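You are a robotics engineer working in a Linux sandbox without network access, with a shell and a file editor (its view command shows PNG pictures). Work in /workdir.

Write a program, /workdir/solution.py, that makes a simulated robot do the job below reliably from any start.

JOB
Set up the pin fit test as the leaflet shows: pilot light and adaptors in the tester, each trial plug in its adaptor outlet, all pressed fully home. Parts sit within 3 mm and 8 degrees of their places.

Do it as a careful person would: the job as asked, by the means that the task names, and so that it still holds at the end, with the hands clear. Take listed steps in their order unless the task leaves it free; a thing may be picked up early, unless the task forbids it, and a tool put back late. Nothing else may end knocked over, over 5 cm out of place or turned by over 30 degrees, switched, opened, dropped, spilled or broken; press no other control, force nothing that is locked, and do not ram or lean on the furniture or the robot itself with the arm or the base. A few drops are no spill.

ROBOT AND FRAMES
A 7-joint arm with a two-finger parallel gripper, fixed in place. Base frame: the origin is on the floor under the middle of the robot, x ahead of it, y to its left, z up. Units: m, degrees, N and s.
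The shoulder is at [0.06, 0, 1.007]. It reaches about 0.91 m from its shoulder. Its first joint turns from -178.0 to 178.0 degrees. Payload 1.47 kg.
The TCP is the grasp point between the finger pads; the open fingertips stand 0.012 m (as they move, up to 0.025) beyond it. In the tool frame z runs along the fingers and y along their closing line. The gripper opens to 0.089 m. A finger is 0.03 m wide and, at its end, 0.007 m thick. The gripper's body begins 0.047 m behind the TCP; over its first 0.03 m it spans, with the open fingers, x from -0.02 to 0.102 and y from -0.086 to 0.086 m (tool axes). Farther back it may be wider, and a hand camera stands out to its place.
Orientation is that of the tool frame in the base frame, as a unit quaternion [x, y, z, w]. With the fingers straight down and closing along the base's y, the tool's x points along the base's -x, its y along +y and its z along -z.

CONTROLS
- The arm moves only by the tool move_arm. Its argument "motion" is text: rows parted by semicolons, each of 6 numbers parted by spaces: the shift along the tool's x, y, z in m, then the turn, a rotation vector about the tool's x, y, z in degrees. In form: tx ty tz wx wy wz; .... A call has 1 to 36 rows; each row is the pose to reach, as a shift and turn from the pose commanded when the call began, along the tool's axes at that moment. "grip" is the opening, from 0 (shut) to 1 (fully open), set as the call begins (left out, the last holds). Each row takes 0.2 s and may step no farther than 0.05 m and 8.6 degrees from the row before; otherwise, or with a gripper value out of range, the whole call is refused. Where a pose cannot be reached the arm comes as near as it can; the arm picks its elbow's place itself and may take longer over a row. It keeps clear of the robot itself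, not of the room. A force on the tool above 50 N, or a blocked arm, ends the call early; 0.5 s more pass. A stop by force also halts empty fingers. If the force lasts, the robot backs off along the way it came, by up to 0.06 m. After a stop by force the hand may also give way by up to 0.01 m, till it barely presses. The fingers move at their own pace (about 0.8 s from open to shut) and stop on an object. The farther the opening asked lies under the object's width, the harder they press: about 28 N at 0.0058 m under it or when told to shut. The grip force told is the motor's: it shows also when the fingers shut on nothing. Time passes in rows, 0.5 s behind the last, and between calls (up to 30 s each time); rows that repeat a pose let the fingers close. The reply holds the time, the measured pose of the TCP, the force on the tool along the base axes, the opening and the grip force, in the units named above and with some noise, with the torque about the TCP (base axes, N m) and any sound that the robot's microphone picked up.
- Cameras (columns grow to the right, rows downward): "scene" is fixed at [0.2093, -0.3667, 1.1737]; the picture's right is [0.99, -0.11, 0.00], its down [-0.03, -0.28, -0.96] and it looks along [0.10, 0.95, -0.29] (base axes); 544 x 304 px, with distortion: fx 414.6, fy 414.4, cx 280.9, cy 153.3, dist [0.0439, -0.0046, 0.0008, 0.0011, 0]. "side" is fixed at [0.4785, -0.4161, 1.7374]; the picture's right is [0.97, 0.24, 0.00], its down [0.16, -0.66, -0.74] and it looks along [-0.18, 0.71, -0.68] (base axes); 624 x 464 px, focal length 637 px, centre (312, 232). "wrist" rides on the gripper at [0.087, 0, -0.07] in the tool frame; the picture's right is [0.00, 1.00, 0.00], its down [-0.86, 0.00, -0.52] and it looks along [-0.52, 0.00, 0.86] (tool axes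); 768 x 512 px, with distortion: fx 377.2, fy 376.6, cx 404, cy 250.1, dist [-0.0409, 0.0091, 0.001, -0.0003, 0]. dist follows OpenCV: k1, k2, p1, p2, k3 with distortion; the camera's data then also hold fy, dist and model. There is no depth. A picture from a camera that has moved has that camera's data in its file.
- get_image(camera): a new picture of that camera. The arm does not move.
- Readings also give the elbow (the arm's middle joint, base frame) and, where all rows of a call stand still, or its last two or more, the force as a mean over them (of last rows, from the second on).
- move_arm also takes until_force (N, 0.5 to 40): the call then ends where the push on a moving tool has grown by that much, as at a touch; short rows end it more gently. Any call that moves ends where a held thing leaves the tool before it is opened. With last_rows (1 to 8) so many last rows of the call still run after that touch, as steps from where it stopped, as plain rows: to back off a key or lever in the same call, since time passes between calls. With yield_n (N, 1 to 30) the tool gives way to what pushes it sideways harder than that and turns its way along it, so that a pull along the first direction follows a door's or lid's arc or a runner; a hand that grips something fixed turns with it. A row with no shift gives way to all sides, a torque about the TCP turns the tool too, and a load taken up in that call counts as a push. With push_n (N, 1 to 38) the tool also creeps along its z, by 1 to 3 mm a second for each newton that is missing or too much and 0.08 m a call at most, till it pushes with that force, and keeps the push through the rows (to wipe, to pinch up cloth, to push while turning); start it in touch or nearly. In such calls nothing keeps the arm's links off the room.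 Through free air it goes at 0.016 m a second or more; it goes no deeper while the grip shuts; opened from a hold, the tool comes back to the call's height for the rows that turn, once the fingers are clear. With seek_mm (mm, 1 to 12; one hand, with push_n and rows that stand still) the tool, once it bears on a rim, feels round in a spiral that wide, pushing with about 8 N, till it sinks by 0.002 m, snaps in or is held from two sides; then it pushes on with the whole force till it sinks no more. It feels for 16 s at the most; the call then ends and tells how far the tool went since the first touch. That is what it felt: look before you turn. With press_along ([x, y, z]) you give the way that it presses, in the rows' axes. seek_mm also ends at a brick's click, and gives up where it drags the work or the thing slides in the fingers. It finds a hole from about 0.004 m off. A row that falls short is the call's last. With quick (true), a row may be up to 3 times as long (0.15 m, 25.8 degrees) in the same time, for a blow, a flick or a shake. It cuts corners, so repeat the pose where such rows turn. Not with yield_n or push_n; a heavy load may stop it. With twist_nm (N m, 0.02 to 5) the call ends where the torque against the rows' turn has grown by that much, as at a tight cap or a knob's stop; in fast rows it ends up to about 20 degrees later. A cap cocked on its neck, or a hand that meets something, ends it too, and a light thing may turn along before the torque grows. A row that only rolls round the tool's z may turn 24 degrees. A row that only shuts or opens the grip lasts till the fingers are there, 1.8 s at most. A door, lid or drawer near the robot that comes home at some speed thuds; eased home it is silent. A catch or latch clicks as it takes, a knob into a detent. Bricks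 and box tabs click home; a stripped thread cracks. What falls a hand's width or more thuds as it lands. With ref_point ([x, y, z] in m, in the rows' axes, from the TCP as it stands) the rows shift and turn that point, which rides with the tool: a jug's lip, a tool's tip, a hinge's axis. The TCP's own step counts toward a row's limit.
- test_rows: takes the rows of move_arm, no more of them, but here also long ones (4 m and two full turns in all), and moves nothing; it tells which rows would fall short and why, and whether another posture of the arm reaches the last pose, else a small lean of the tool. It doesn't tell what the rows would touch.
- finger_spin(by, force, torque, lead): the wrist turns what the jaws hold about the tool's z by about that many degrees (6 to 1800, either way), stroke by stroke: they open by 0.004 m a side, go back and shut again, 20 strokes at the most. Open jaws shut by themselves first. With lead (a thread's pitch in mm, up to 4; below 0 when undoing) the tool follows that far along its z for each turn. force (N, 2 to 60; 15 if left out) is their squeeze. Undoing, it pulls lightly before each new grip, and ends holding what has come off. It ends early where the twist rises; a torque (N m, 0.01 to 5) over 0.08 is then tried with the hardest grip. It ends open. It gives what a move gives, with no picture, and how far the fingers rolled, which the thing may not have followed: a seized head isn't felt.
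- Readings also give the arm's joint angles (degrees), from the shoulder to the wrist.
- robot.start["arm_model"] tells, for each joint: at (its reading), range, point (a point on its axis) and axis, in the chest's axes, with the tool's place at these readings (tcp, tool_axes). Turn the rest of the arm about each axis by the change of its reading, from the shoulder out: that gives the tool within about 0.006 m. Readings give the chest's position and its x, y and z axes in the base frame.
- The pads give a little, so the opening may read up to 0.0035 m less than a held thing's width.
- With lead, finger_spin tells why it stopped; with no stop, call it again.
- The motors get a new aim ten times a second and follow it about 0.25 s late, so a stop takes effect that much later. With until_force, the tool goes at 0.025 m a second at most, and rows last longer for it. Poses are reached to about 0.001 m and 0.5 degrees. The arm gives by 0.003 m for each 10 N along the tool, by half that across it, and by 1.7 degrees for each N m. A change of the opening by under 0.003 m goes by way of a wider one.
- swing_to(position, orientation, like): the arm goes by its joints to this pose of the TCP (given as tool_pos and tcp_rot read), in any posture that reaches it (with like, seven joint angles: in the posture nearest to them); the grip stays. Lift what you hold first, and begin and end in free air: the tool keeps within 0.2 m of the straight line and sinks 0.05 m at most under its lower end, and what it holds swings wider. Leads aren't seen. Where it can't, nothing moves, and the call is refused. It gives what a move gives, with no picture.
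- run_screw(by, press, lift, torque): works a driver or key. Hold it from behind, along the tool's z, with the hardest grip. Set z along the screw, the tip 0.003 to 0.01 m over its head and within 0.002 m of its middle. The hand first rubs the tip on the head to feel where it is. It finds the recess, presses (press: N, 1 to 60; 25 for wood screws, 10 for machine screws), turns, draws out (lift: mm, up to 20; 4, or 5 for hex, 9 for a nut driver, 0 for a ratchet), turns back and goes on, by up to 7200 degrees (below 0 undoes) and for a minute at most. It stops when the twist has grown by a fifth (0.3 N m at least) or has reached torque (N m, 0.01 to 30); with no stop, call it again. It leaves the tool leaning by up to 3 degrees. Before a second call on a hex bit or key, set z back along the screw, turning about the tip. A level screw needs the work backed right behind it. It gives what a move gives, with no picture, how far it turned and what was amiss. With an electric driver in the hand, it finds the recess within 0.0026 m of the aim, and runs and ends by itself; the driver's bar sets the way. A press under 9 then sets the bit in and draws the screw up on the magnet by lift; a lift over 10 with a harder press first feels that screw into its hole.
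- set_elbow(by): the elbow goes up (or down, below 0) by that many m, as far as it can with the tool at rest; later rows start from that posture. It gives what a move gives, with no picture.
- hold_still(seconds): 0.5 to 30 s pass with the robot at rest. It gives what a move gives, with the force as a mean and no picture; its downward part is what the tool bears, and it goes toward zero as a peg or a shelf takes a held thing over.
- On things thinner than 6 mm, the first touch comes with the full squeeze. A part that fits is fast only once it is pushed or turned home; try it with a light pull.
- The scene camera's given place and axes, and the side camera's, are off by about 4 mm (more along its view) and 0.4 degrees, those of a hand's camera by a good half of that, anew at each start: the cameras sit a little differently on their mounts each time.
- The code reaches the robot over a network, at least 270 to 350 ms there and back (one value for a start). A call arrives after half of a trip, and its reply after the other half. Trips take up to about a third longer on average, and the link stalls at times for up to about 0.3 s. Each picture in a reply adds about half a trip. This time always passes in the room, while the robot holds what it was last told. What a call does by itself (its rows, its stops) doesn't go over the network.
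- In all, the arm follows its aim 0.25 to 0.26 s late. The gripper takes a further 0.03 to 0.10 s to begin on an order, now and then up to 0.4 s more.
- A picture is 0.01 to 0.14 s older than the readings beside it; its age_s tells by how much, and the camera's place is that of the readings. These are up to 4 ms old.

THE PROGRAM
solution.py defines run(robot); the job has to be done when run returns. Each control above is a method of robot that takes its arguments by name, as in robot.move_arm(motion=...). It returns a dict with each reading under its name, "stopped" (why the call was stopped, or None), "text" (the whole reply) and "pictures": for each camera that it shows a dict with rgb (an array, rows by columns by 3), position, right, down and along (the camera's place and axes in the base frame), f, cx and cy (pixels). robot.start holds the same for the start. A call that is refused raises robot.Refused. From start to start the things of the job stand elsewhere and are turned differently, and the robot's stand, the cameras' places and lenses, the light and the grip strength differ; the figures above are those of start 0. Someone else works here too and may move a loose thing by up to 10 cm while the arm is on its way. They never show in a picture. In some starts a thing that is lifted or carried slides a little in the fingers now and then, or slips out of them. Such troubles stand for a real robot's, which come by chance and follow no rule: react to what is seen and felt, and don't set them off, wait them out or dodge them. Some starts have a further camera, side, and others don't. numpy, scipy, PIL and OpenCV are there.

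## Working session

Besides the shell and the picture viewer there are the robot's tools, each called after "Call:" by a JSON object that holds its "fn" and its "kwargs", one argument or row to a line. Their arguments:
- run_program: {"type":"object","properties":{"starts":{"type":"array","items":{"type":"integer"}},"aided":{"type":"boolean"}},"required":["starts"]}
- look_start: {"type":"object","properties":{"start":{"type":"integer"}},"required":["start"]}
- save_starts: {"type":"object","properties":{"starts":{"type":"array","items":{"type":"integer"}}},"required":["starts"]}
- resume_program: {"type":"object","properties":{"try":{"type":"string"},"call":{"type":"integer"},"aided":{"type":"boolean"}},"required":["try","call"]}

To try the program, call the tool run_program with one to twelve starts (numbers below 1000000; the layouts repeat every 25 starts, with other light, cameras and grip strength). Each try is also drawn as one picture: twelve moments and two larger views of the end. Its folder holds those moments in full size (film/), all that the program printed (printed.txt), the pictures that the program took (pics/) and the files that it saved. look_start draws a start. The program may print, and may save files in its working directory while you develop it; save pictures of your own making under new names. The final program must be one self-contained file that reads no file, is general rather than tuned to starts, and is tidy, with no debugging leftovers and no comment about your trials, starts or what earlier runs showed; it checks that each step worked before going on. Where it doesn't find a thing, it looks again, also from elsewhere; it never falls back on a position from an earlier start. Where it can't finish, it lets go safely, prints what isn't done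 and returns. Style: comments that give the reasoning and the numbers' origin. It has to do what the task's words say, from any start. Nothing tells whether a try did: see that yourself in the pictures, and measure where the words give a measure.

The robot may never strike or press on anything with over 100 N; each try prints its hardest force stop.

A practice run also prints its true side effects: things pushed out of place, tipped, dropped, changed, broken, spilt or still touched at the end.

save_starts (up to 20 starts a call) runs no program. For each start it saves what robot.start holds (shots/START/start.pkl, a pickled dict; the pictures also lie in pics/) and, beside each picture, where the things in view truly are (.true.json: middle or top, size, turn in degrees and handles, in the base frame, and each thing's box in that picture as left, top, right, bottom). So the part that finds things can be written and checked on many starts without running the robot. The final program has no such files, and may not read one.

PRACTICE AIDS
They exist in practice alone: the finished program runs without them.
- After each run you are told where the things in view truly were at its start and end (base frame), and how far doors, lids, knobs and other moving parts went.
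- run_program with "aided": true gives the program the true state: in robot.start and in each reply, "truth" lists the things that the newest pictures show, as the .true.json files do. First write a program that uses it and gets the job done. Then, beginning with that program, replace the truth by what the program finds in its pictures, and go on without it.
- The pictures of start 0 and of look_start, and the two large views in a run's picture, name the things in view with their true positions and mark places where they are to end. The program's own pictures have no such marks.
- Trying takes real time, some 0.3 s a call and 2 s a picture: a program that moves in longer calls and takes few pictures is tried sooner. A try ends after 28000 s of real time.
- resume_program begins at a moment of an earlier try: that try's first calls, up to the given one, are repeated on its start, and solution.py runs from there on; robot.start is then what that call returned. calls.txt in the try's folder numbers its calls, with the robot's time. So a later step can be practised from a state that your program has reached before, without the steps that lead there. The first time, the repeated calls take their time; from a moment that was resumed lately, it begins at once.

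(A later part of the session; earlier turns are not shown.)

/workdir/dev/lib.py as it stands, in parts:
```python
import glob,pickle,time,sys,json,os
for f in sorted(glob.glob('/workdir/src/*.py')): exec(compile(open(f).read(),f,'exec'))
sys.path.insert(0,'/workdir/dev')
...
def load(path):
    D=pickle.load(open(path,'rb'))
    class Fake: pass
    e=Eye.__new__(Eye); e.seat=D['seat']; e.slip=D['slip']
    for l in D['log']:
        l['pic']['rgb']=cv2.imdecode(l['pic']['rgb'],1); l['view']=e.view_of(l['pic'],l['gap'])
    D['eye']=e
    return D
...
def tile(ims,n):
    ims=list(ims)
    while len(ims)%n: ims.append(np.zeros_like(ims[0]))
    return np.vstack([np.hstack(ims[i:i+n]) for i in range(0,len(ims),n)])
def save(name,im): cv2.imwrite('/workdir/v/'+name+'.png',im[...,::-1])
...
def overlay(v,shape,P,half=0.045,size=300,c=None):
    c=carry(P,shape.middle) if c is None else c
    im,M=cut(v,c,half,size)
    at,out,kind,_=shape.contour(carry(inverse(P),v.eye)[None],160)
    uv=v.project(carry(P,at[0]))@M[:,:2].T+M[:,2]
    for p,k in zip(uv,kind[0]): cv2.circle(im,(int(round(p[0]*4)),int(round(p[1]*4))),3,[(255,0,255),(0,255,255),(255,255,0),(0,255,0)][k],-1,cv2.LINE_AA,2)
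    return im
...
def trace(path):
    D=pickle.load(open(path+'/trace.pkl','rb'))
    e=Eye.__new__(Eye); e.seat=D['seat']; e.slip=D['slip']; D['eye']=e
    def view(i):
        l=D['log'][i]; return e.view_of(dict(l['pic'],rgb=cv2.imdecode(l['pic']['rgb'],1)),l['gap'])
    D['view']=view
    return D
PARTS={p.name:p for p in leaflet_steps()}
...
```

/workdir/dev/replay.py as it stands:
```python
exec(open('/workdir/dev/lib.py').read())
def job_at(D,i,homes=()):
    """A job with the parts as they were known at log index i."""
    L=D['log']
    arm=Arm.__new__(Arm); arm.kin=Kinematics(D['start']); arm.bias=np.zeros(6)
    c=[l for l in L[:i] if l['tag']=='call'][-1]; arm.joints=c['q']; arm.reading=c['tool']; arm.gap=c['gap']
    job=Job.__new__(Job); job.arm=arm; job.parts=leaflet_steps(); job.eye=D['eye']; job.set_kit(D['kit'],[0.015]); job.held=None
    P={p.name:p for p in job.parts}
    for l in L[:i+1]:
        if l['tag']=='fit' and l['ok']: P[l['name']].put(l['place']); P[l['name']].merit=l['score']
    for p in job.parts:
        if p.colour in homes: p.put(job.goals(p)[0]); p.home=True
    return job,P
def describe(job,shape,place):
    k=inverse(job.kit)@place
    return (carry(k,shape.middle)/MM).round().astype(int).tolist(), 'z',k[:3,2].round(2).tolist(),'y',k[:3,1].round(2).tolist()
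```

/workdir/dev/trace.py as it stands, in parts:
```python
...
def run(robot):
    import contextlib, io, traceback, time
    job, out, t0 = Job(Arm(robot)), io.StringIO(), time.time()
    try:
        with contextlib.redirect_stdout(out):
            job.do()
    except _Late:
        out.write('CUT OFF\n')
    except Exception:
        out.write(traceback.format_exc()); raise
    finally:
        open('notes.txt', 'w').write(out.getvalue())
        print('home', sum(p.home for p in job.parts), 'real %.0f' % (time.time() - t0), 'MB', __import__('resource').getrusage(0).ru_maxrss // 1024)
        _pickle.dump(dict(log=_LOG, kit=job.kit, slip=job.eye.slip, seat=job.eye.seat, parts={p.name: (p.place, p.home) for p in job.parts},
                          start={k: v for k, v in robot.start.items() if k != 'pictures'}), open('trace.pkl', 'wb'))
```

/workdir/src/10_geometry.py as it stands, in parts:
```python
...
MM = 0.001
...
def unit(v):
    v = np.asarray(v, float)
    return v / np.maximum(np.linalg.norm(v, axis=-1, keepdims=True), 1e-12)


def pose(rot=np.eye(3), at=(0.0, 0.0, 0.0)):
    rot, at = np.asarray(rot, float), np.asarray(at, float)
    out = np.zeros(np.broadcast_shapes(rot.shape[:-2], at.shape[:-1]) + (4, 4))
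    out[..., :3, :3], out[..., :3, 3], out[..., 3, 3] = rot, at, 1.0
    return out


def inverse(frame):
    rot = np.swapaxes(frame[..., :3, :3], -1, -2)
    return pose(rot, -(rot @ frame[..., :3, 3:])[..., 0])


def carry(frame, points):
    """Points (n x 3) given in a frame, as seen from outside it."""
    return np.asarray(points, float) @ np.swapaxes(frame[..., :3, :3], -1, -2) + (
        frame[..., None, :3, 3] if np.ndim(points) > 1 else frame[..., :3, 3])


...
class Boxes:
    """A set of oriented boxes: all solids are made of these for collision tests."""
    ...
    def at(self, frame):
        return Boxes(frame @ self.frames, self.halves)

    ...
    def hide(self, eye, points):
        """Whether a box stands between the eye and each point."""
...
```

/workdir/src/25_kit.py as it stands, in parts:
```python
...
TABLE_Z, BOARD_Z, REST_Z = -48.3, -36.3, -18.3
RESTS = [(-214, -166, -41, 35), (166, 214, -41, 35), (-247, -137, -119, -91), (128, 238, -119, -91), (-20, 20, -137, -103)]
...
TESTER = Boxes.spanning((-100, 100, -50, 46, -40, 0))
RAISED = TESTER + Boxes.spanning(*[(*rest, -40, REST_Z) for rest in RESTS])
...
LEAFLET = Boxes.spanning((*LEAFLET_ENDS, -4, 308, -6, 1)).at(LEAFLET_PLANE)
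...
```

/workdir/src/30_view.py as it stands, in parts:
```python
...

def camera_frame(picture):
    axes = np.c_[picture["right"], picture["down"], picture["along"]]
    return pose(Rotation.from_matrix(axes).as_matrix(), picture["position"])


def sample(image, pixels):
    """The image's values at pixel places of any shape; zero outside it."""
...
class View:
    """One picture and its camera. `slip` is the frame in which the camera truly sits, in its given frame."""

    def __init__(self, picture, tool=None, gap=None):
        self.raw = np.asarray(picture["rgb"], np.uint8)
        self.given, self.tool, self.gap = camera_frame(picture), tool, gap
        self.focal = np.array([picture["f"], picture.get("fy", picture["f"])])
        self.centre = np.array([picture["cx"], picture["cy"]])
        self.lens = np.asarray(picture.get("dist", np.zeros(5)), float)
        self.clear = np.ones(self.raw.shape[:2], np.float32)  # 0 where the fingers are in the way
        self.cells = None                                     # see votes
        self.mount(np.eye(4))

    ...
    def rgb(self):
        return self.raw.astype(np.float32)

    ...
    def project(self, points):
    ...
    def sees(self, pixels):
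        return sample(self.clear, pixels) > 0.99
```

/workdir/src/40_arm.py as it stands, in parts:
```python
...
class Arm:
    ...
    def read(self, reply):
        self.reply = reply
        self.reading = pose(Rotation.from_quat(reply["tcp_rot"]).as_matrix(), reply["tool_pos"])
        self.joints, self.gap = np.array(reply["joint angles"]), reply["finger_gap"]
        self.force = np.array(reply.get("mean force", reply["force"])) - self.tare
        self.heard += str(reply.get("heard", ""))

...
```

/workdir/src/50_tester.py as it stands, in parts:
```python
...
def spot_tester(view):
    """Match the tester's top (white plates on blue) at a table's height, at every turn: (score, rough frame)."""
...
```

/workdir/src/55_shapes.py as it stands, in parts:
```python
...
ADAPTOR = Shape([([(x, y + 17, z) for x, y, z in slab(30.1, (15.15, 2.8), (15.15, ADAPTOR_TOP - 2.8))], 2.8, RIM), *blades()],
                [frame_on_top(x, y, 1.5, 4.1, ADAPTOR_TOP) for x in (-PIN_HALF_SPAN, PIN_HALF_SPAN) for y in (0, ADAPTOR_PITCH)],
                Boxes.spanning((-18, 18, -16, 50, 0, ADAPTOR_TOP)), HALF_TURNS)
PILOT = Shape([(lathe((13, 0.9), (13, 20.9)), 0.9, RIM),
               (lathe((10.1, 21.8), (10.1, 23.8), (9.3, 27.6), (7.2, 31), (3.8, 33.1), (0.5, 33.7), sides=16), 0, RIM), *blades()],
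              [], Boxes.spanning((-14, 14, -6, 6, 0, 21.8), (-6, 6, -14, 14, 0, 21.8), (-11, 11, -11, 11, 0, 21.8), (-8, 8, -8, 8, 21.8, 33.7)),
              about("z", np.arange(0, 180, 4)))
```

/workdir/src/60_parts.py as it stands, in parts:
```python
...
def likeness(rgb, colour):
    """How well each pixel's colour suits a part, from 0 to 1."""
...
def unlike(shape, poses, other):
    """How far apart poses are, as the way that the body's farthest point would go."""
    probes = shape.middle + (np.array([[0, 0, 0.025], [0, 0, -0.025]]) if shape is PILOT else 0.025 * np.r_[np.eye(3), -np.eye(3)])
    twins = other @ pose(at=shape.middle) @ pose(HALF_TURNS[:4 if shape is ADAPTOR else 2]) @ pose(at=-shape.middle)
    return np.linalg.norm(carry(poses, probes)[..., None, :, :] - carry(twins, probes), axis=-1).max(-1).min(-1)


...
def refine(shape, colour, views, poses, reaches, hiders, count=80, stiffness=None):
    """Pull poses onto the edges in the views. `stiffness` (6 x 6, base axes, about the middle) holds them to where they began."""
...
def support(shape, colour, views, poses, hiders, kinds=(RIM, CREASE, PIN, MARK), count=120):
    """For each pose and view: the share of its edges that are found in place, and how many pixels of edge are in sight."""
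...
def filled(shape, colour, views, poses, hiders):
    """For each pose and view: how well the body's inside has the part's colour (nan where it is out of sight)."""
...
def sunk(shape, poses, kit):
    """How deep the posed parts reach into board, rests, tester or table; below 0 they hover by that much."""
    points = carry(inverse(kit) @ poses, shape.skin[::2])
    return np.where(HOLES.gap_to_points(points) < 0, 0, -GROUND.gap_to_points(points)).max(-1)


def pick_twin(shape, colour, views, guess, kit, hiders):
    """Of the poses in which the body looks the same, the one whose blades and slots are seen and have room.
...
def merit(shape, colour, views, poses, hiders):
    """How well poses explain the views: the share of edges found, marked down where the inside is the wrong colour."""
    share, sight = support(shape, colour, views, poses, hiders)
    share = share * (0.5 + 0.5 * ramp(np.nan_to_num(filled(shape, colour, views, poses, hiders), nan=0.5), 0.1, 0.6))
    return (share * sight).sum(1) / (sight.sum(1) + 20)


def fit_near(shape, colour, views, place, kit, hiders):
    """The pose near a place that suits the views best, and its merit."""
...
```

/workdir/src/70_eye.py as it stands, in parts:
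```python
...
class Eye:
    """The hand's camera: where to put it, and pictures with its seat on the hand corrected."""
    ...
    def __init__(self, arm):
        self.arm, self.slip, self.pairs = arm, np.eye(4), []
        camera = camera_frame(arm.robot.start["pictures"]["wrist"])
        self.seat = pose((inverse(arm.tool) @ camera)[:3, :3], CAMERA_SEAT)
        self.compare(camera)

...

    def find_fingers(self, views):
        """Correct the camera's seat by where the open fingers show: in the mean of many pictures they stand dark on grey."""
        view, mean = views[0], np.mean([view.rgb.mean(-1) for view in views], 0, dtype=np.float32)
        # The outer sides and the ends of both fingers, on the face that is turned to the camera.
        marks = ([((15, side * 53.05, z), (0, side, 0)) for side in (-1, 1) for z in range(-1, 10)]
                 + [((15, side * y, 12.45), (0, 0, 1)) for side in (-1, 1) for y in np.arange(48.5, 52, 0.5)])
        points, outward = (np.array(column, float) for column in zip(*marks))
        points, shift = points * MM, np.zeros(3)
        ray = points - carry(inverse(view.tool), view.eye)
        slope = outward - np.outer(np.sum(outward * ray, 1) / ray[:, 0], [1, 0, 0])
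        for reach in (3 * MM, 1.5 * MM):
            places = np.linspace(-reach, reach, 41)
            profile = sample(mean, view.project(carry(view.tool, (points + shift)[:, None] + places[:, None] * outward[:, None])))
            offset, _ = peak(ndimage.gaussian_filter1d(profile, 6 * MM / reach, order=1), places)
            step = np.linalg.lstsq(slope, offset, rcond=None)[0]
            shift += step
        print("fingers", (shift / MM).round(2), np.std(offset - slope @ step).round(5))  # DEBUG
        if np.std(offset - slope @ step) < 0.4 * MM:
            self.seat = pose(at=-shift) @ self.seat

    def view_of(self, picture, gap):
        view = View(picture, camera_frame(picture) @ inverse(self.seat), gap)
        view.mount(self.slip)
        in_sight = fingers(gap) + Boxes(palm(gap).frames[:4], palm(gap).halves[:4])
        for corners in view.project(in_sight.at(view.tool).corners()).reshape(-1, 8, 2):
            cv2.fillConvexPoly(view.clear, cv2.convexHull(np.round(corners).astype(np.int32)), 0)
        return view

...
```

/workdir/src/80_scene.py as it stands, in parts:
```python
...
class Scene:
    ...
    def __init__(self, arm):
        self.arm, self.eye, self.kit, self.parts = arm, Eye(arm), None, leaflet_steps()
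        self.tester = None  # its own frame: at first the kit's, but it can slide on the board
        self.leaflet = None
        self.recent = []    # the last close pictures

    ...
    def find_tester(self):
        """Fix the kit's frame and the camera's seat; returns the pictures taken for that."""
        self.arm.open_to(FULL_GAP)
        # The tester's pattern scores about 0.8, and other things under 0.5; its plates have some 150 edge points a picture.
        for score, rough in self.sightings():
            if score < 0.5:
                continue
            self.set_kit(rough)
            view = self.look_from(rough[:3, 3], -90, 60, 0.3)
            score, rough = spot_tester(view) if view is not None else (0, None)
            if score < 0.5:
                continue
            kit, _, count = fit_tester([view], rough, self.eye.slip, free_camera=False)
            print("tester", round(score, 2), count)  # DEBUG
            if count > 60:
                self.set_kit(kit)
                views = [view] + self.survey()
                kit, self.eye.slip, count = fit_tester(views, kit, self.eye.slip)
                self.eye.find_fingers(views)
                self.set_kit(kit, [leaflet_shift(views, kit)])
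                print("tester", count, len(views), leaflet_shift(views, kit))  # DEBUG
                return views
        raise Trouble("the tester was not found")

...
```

View /workdir/v/a.png

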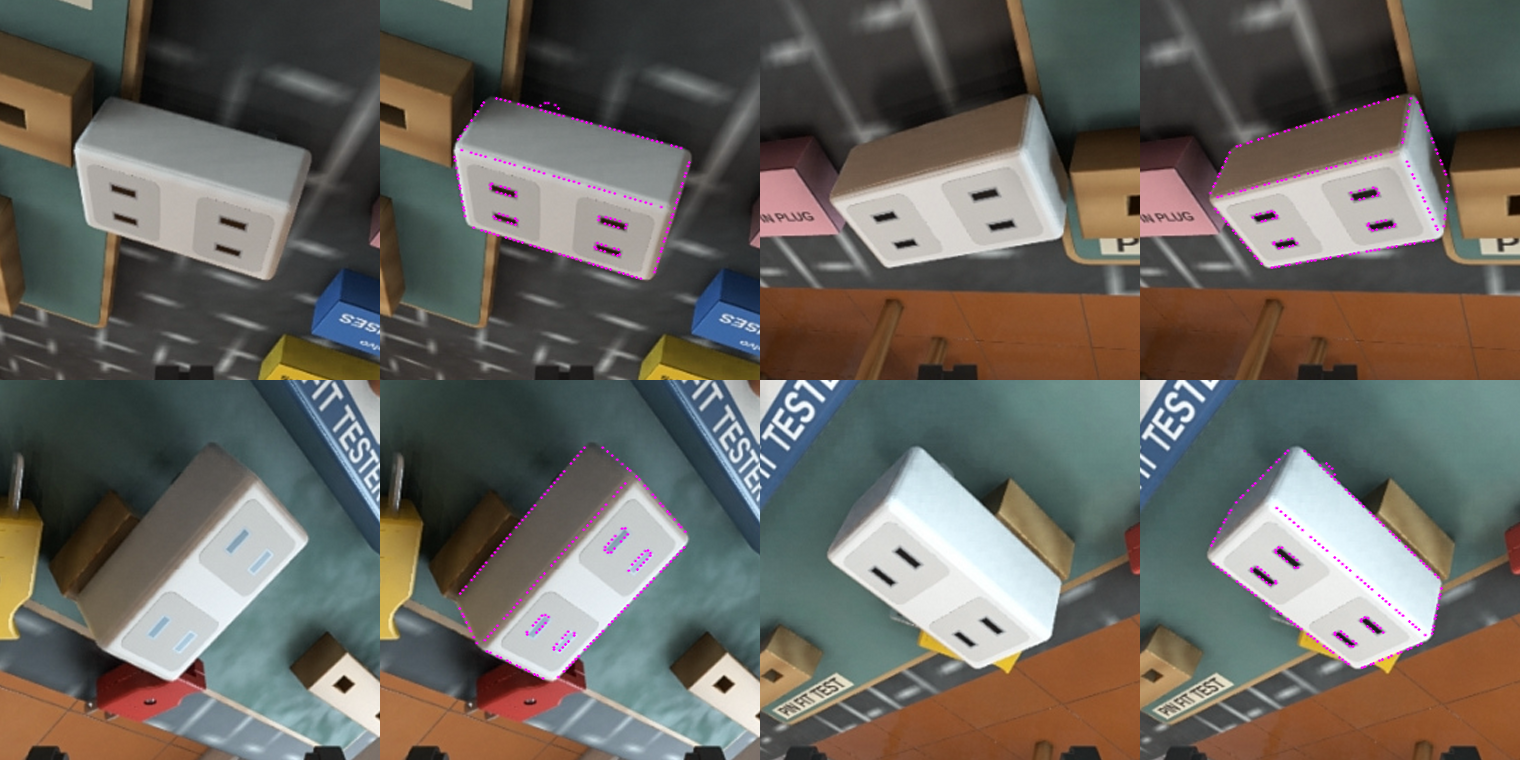

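```bash
cd /workdir; export OMP_NUM_THREADS=1 OPENBLAS_NUM_THREADS=1; nproc; free -m | head -2; ls shots | tr '\n' ' '; cat > dev/mkcases.py <<'E'
exec(open('/workdir/dev/replay.py').read())
pts=np.array([(x,y,0) for x in (-75,-66,-57,57,66,75) for y in (0,10,20,28)])*MM
cases=[]; hands=[]
for run in sorted(glob.glob('/workdir/runs/01[3-9]_start*')):
    if not os.path.exists(run+'/trace.pkl'): continue
    D=trace(run); L=D['log']; out=[]
    P=[j for j in range(len(L)) if L[j]['tag']=='pic']
    for j in P[:12]:
        v=D['view'](j); uv=v.project(carry(D['kit'],pts)); s=v.sees(uv)
        if s.sum()>8: out.append(np.median(sample(v.raw.astype(np.float32),uv)[s],0))
    white=np.median(out,0)
    known={}
    for i,l in enumerate(L):
        if l['tag']=='hand':
            j=[j for j in P if j<i][-1]
            hands.append(dict(run=run[-11:].strip('/'),i=i,name=l['name'],pic=L[j],before=l['before'],after=l['after'],white=white,seat=D['seat'],slip=D['slip'],kit=D['kit']))
            known.pop(l['name'],None)
        if l['tag']!='fit' or l['place'] is None: continue
        shape=PARTS[l['name']].shape; c=carry(l['place'],shape.middle)
        pics=[]
        for j in [j for j in P if j<i and j>P[11]][-3:]:
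            T=camera_frame(L[j]['pic'])@inverse(D['seat']); eye=np.array(L[j]['pic']['position']); d=c-eye
            if np.linalg.norm(np.cross(d,T[:3,:3]@Eye.RAY))<0.035 and np.linalg.norm(d)<0.28 and not any(x['tag']=='fit' for x in L[j:i]): pics.append(L[j])
        if len(pics)>=2:
            cases.append(dict(run=run[-11:].strip('/'),i=i,name=l['name'],pics=pics,place=l['place'],score=l['score'],ok=l['ok'],white=white,seat=D['seat'],slip=D['slip'],kit=D['kit'],others={k:v for k,v in known.items() if k!=l['name']}))
        if l['ok']: known[l['name']]=l['place']
os.makedirs('/workdir/dev/cases',exist_ok=True)
for f in glob.glob('/workdir/dev/cases/*'): os.remove(f)
for n,c in enumerate(cases): pickle.dump(c,open(f"/workdir/dev/cases/fit_{c['name'].split()[0]}_{c['run']}_{c['i']:04d}.pkl",'wb'))
for n,c in enumerate(hands): pickle.dump(c,open(f"/workdir/dev/cases/hand_{c['name'].split()[0]}_{c['run']}_{c['i']:04d}.pkl",'wb'))
import collections
print(collections.Counter((c['name'],c['ok']) for c in cases),len(hands))
E
python dev/mkcases.py; du -sh dev/cases; df -h /workdir | tail -1
```

```text
1
               total        used        free      shared  buff/cache   available
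Mem:            3984         351        3466          13         400        3633
0 1 10 11 12 13 14 15 16 17 18 19 2 20 21 22 23 24 25 26 27 28 29 3 4 5 6 7 8 9 Counter({('yellow plug', True): 83, ('green plug', True): 59, ('black adaptor', True): 50, ('blue plug', True): 45, ('red plug', True): 43, ('pilot light', True): 42, ('white adaptor', True): 35, ('pilot light', False): 10, ('white adaptor', False): 10, ('blue plug', False): 8, ('black adaptor', False): 4, ('green plug', False): 1}) 288
180M	dev/cases
/dev/vda        252G  3.7G   78G   5% /
```

Call:
{"fn": "save_starts", "kwargs": {
  "starts": [900,901,902,903,904,905,906,907,908,909,910,911,912,913,914,915,916,917,918,919]
}}

```text
shots/900: start.pkl, pics/000_scene.true.json, pics/000_wrist.true.json, pics/000_side.true.json
shots/901: start.pkl, pics/000_scene.true.json, pics/000_wrist.true.json, pics/000_side.true.json
shots/902: start.pkl, pics/000_scene.true.json, pics/000_wrist.true.json, pics/000_side.true.json
shots/903: start.pkl, pics/000_scene.true.json, pics/000_wrist.true.json, pics/000_side.true.json
shots/904: start.pkl, pics/000_scene.true.json, pics/000_wrist.true.json, pics/000_side.true.json
shots/905: start.pkl, pics/000_scene.true.json, pics/000_wrist.true.json, pics/000_side.true.json
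shots/906: start.pkl, pics/000_scene.true.json, pics/000_wrist.true.json, pics/000_side.true.json
shots/907: start.pkl, pics/000_scene.true.json, pics/000_wrist.true.json, pics/000_side.true.json
shots/908: start.pkl, pics/000_scene.true.json, pics/000_wrist.true.json, pics/000_side.true.json
shots/909: start.pkl, pics/000_scene.true.json, pics/000_wrist.true.json, pics/000_side.true.json
shots/910: start.pkl, pics/000_scene.true.json, pics/000_wrist.true.json, pics/000_side.true.json
shots/911: start.pkl, pics/000_scene.true.json, pics/000_wrist.true.json, pics/000_side.true.json
shots/912: start.pkl, pics/000_scene.true.json, pics/000_wrist.true.json, pics/000_side.true.json
shots/913: start.pkl, pics/000_scene.true.json, pics/000_wrist.true.json, pics/000_side.true.json
shots/914: start.pkl, pics/000_scene.true.json, pics/000_wrist.true.json, pics/000_side.true.json
shots/915: start.pkl, pics/000_scene.true.json, pics/000_wrist.true.json, pics/000_side.true.json
shots/916: start.pkl, pics/000_scene.true.json, pics/000_wrist.true.json, pics/000_side.true.json
shots/917: start.pkl, pics/000_scene.true.json, pics/000_wrist.true.json, pics/000_side.true.json
shots/918: start.pkl, pics/000_scene.true.json, pics/000_wrist.true.json, pics/000_side.true.json
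shots/919: start.pkl, pics/000_scene.true.json, pics/000_wrist.true.json, pics/000_side.true.json
```

```bash
cd /workdir; export OMP_NUM_THREADS=1 OPENBLAS_NUM_THREADS=1; cat > dev/t38.py <<'E'
exec(open('/workdir/dev/lib.py').read())
ims=[]
for s in sorted(map(int,os.listdir('shots'))):
    st=pickle.load(open(f'shots/{s}/start.pkl','rb'))
    row=[]
    for k,p in st['pictures'].items():
        g=np.asarray(p['rgb']).mean(-1)
        row.append('%s %3d/%3d %.2f'%(k[:2],np.percentile(g,50),np.percentile(g,97),spot_tester(View(p))[0] if s>=900 or s==20 else 0))
    if s>=900 or s==20: print(s,' | '.join(row))
    if s>=900: ims.append(cv2.resize(np.asarray(st['pictures']['wrist']['rgb'],np.uint8),(300,200),interpolation=cv2.INTER_AREA))
save('a',tile(ims,5))
E
python dev/t38.py
```

```text
20 sc 120/251 0.88 | wr  61/134 0.62 | si 102/247 0.82
900 sc  91/244 0.58 | wr 106/196 0.16 | si  96/213 0.79
901 sc 115/218 0.36 | wr 118/245 0.75 | si  83/253 0.85
902 sc 108/210 0.69 | wr 131/254 0.69 | si 107/228 0.78
903 sc 107/222 0.56 | wr 115/243 0.79 | si 108/231 0.73
904 sc 118/233 0.47 | wr 112/241 0.71 | si  97/232 0.79
905 sc 114/220 0.51 | wr  99/208 0.75 | si  97/247 0.81
906 sc 118/220 0.53 | wr 124/229 0.23 | si 107/231 0.80
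907 sc 129/255 0.74 | wr 103/201 0.44 | si  97/217 0.87
908 sc 103/229 0.79 | wr 114/207 0.16 | si 106/236 0.80
909 sc 119/226 0.60 | wr 103/242 0.79 | si 104/241 0.80
910 sc  96/216 0.83 | wr  71/149 0.79 | si  76/250 0.76
911 sc 100/221 0.83 | wr 111/235 0.62 | si 115/235 0.77
912 sc 107/237 0.91 | wr 115/229 0.81 | si 112/249 0.82
913 sc 127/245 0.31 | wr 129/255 0.66 | si  91/221 0.80
914 sc 134/254 0.61 | wr 109/231 0.70 | si 113/227 0.77
915 sc 104/202 0.65 | wr 113/225 0.80 | si  88/201 0.76
916 sc 116/224 0.67 | wr 119/252 0.79 | si  81/234 0.76
917 sc 108/245 0.48 | wr  71/164 0.78 | si 105/212 0.80
918 sc 100/240 0.75 | wr 116/245 0.79 | si 127/250 0.74
919 sc 117/234 0.55 | wr 119/254 0.62 | si 102/239 0.81
```

View /workdir/v/a.png

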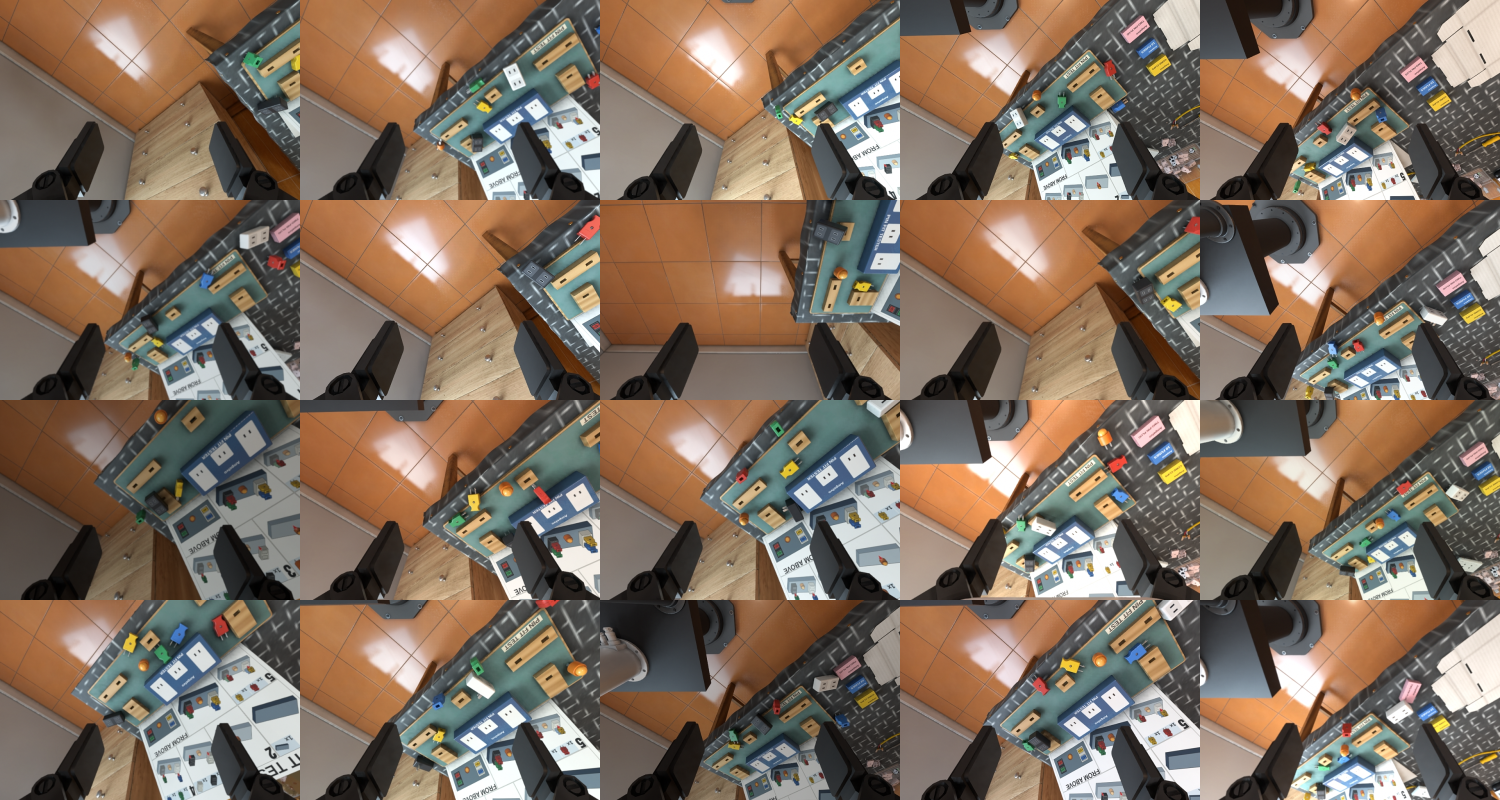

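```bash
cd /workdir; export OMP_NUM_THREADS=1 OPENBLAS_NUM_THREADS=1; cp -r src /tmp/src016; python - <<'E'
import re
def sub(f,a,b):
    s=open('/workdir/src/'+f).read(); assert s.count(a)==1,(f,a,s.count(a)); open('/workdir/src/'+f,'w').write(s.replace(a,b))
sub('30_view.py','''    def __init__(self, picture, tool=None, gap=None):
        self.raw = np.asarray(picture["rgb"], np.uint8)
        self.given, self.tool, self.gap = camera_frame(picture), tool, gap
''','''    def __init__(self, picture, tool=None, gain=None):
        self.raw = np.asarray(picture["rgb"], np.uint8)
        # Until the camera's exposure is known, the brightest 3 % of the picture are taken to be white.
        self.gain = np.clip(WHITE / np.percentile(self.raw.mean(-1), 97), 1, 4) if gain is None else gain
        self.given, self.tool = camera_frame(picture), tool
''')
sub('30_view.py','return self.raw.astype(np.float32)','return self.raw * np.asarray(self.gain, np.float32)')
sub('30_view.py','''def camera_frame(picture):''','''WHITE = 222  # all colour tests are set for pictures in which the tester's plates are this bright


def camera_frame(picture):''')
sub('70_eye.py','self.arm, self.slip, self.pairs = arm, np.eye(4), []','self.arm, self.slip, self.gain, self.pairs = arm, np.eye(4), None, []')
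sub('70_eye.py','View(picture, camera_frame(picture) @ inverse(self.seat), gap)','View(picture, camera_frame(picture) @ inverse(self.seat), self.gain)')
sub('70_eye.py','''    def find_fingers(self, views):''','''    def balance(self, views, kit):
        """Even out the camera's exposure and colour cast, by the plain parts of the tester's outer plates."""
        points = carry(kit, np.array([(side * x, y, 0) for side in (-1, 1) for x in (57, 66, 75) for y in (0, 10, 20, 28)]) * MM)
        whites = np.concatenate([sample(view.raw, view.project(points))[view.sees(view.project(points))] for view in views])
        self.gain = WHITE / np.maximum(np.median(whites, 0), 30)
        for view in views:
            view.gain = self.gain

    def find_fingers(self, views):''')
sub('80_scene.py','''                self.eye.find_fingers(views)
''','''                self.eye.balance(views, kit)
                self.eye.find_fingers(views)
''')
E
grep -n "\.gap" src/3* src/5* src/6* src/7* src/8* | grep -v "arm.gap\|gap_to" ; sed -i "s/e.seat=D\['seat'\]; e.slip=D\['slip'\]/e.seat=D['seat']; e.slip=D['slip']; e.gain=D.get('gain',1.0)/g" dev/lib.py; sed -i "s/slip=job.eye.slip,/slip=job.eye.slip, gain=job.eye.gain,/" dev/trace.py
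cat > dev/bench.py <<'E'
exec(open('/workdir/dev/replay.py').read())
def case(f):
    c=pickle.load(open(f,'rb'))
    e=Eye.__new__(Eye); e.seat=c['seat']; e.slip=c['slip']; e.gain=WHITE/c['white']; c['eye']=e
    c['views']=[e.view_of(dict(l['pic'],rgb=cv2.imdecode(l['pic']['rgb'],1)),l['gap']) for l in c.get('pics') or [c['pic']]]
    c['part']=PARTS[c['name']]
    c['hiders']=RAISED.at(c['kit'])+LEAFLET.at(c['kit']@pose(at=(0.015,0,0)))+sum((PARTS[k].shape.body.at(v) for k,v in c.get('others',{}).items()),Boxes())
    return c
def cases(pattern): return (case(f) for f in sorted(glob.glob('/workdir/dev/cases/'+pattern)))
E
cat > dev/t39.py <<'E'
exec(open('/workdir/dev/bench.py').read())
A=[];B=[]
wood=np.array([(x,y,REST_Z) for x0,x1,y0,y1 in RESTS for x in (x0+5,x1-5) for y in (y0+5,y1-5)]+[(x,y0,REST_Z-8) for x0,x1,y0,y1 in RESTS for x in (x0+5,x1-5)])*MM
for c in cases('fit_white*'):
    if not c['ok']: continue
    for v in c['views']:
        for pts,out in ((carry(c['place'],ADAPTOR.core),A),(carry(c['kit'],wood),B)):
            uv=v.project(pts); s=v.sees(uv)&~(c['hiders'] if out is A else ADAPTOR.body.at(c['place'])+TESTER.at(c['kit'])).hide(v.eye,pts)
            out.append(sample(cv2.GaussianBlur(v.rgb,(0,0),1),uv)[s])
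im=np.full((560,1300,3),200,np.uint8)
for k,X in enumerate((A,B)):
    X=np.concatenate(X); H=cv2.cvtColor(X[None].astype(np.float32),cv2.COLOR_RGB2HSV)[0]
    for x,h in zip(X,H): cv2.circle(im,(int(20+k*650+h[1]*700),int(540-h[2]*2)),3,tuple(int(min(t,255)) for t in x),-1)
    for s in np.arange(0,0.9,0.1): cv2.putText(im,'%.1f'%s,(int(10+k*650+s*700),555),0,0.4,(0,0,0))
    if k==0: print(np.histogram(likeness(X[None],'white'),5)[0])
for val in range(0,260,25): cv2.putText(im,str(val),(0,540-2*val),0,0.4,(0,0,0))
save('a',im)
E
python dev/t39.py
```

```text
[  52   81   68  120 1526]
```

View /workdir/v/a.png

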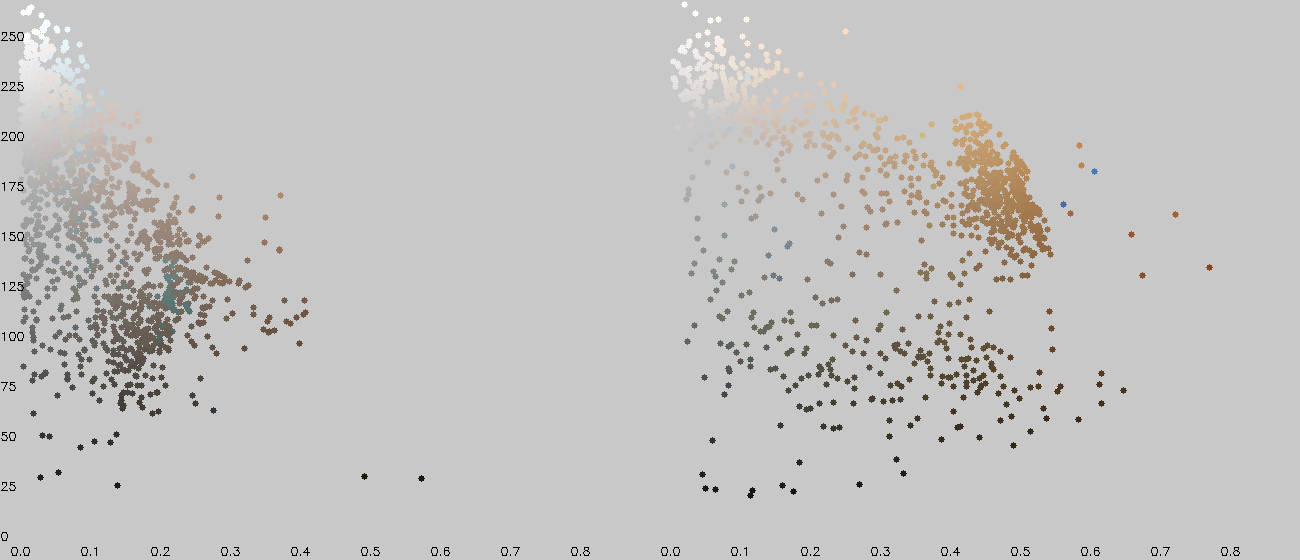

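```bash
cd /workdir; export OMP_NUM_THREADS=1 OPENBLAS_NUM_THREADS=1; cat > dev/t40.py <<'E'
exec(open('/workdir/dev/bench.py').read())
ims=[]
for c in cases(sys.argv[1]):
    p=c['part']; t=time.time()
    centre=carry(c['place'],p.shape.middle)
    score,P=fit_near(p.shape,p.colour,c['views'],centre,c['kit'],c['hiders'])
    if P is None: print(c['run'],c['i'],None); continue
    lead=pick_twin(p.shape,p.colour,c['views'],P,c['kit'],c['hiders'])[1]
    k=inverse(c['kit'])@P
    print(c['run'],c['i'],len(c['views']),'%.2f -> %.2f'%(c['score'],score),'off %.1f'%(unlike(p.shape,P,c['place'])/MM),'lead %.0f'%lead,(carry(k,p.shape.middle)/MM).round(),k[:3,2].round(2),'sunk %.1f'%(sunk(p.shape,P[None],c['kit'])[0]/MM),flush=True)
    if len(ims)<20:
        for v in c['views'][-2:]: ims.append(overlay(v,p.shape,P,0.06,300))
save('a',tile(ims,4))
E
python dev/t40.py 'fit_white_016_start20*'
```

```text
016_start20 51 2 0.20 -> 0.37 off 16.9 lead 15 [-119.    5.  -15.] [ 0.9   0.12 -0.41] sunk 2.9
016_start20 212 3 0.21 -> 0.31 off 40.7 lead 7 [-122.    4.  -11.] [ 0.81 -0.03 -0.59] sunk -1.0
016_start20 276 2 0.20 -> 0.34 off 16.4 lead 8 [-125.    4.   -8.] [-0.31 -0.05 -0.95] sunk -1.4
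016_start20 284 2 0.13 -> 0.19 off 50.4 lead 2 [-415.  -48.    5.] [ 0.69 -0.01 -0.73] sunk -26.4
016_start20 292 2 0.15 -> 0.21 off 2.1 lead 0 [-415.  -57.    4.] [ 0.68 -0.01 -0.73] sunk -25.3
016_start20 730 3 0.19 -> 0.42 off 23.3 lead 27 [-119.    4.  -17.] [ 0.99  0.09 -0.06] sunk -0.5
016_start20 743 3 0.31 -> 0.43 off 9.8 lead 11 [264. 127.   2.] [ 0.88 -0.01 -0.47] sunk -21.1
016_start20 793 2 0.19 -> 0.30 off 15.8 lead 0 [-117.    3.   -8.] [ 0.89  0.05 -0.46] sunk 3.8
016_start20 801 2 0.14 -> 0.18 off 50.6 lead 3 [-415.  -48.    5.] [ 0.69 -0.   -0.73] sunk -26.9
016_start20 809 2 0.14 -> 0.22 off 32.3 lead 1 [-409.  -65.   15.] [0.98 0.06 0.18] sunk -44.2
```

View /workdir/v/a.png

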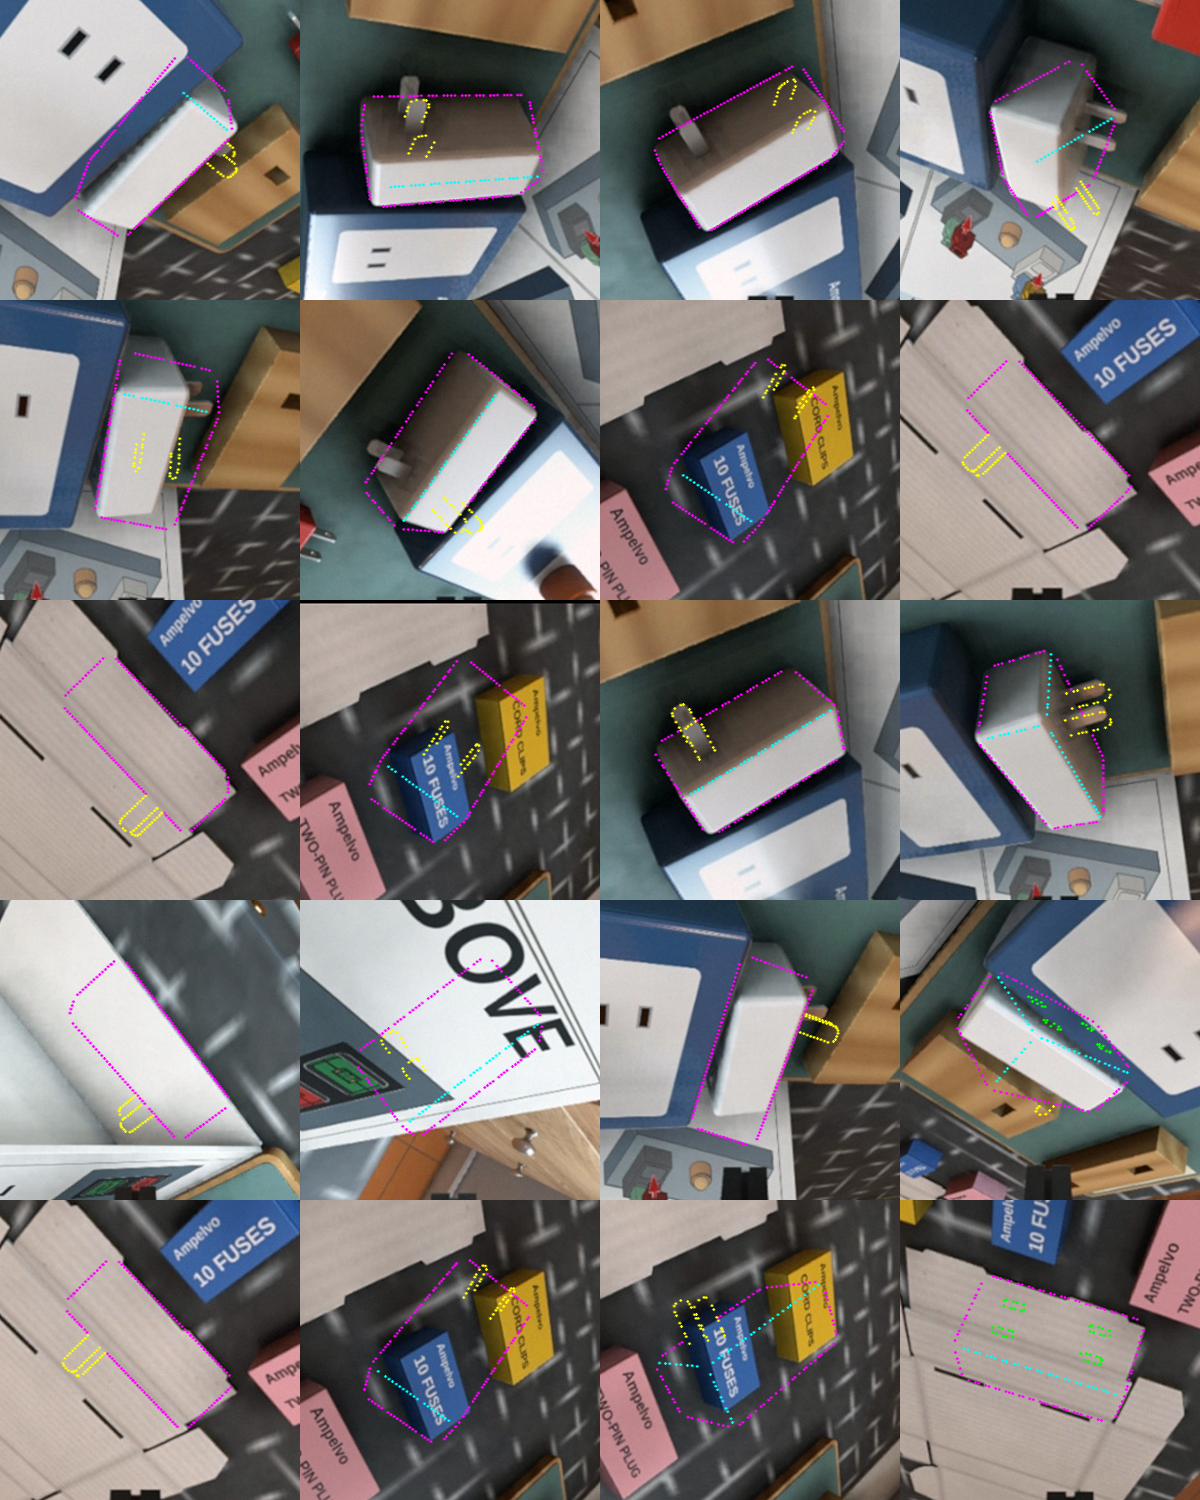

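```bash
cd /workdir; export OMP_NUM_THREADS=1 OPENBLAS_NUM_THREADS=1; cat > dev/t41.py <<'E'
exec(open('/workdir/dev/bench.py').read())
# give start 20's cases their true pose
c=case(glob.glob('/workdir/dev/cases/fit_white_016_start20_0730.pkl')[0]); p=c['part']
s,P=fit_near(p.shape,p.colour,c['views'],carry(c['place'],p.shape.middle),c['kit'],c['hiders'])
P=refine(p.shape,p.colour,c['views'],P[None],(3,2,2,1.5,1.5),c['hiders'])[0]
k=inverse(c['kit'])@P; print(s,carry(k,p.shape.middle)/MM,k[:3,:3])
for i in (51,212,276,730,793):
    f='/workdir/dev/cases/fit_white_016_start20_%04d.pkl'%i
    d=pickle.load(open(f,'rb')); d['place']=P; d['ok']=True; pickle.dump(d,open(f,'wb'))
    c=case(f); Q=refine(p.shape,p.colour,c['views'],P[None],(2,1.5),c['hiders'])
    print(i,merit(p.shape,p.colour,c['views'],Q,c['hiders']),unlike(p.shape,Q,P)/MM,filled(p.shape,p.colour,c['views'],Q,c['hiders']),support(p.shape,p.colour,c['views'],Q,c['hiders'])[0])
E
python dev/t41.py
cat > dev/t42.py <<'E'
exec(open('/workdir/dev/bench.py').read())
if len(sys.argv)>2: exec(open(sys.argv[2]).read())
rng=np.random.default_rng(1); good=[];bad=[];false=[]; t=time.time(); n=0
for c in cases(sys.argv[1]):
    p=c['part']; n+=1
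    centre=carry(c['place'],p.shape.middle)+unit(rng.normal(size=3))*0.007*c['ok']
    score,P=fit_near(p.shape,p.colour,c['views'][-2:] if p.shape is not PILOT else c['views'],centre,c['kit'],c['hiders'])
    if P is None: continue
    off=unlike(p.shape,P,c['place'])/MM
    tag='%s/%d:%.2f'%(c['run'].replace('_start','s'),c['i'],score)
    if not c['ok']: false.append(tag)
    elif off<3: good.append((score,tag))
    else: bad.append(tag+'(%.0f)'%off)
good.sort()
print('good',len(good),'median %.2f'%np.median([g[0] for g in good]),'lowest',[g[1] for g in good[:7]]); print('bad',bad); print('false',false); print('%.1f s each'%((time.time()-t)/n))
E
python dev/t42.py 'fit_white*'
```

```text
0.4210674266757833 [-118.4079    4.5364  -17.6995] [[-0.0504 -0.1339  0.9897]
 [-0.0028  0.991   0.1339]
 [-0.9987  0.004  -0.0503]]
51 [0.5682] [0.7447] [[0.8907 0.508 ]] [[0.7006 0.5722]]
212 [0.5639] [0.4395] [[0.8022 0.5827 0.7191]] [[0.757  0.6307 0.4118]]
276 [0.562] [0.9972] [[0.9488 0.5371]] [[0.5863 0.6089]]
730 [0.5668] [0.043] [[0.7871 0.5627 0.6993]] [[0.7765 0.6192 0.4486]]
793 [0.6122] [0.4114] [[0.9986 0.8472]] [[0.5187 0.7751]]
good 38 median 0.66 lowest ['014s9/268:0.52', '016s20/730:0.53', '016s20/212:0.53', '015s10/223:0.54', '015s8/153:0.55', '016s20/276:0.55', '016s21/216:0.56']
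bad ['016s20/51:0.30(23)', '016s20/793:0.40(14)']
false ['016s20/284:0.19', '016s20/292:0.21', '016s20/801:0.18', '016s20/809:0.22']
0.7 s each
```

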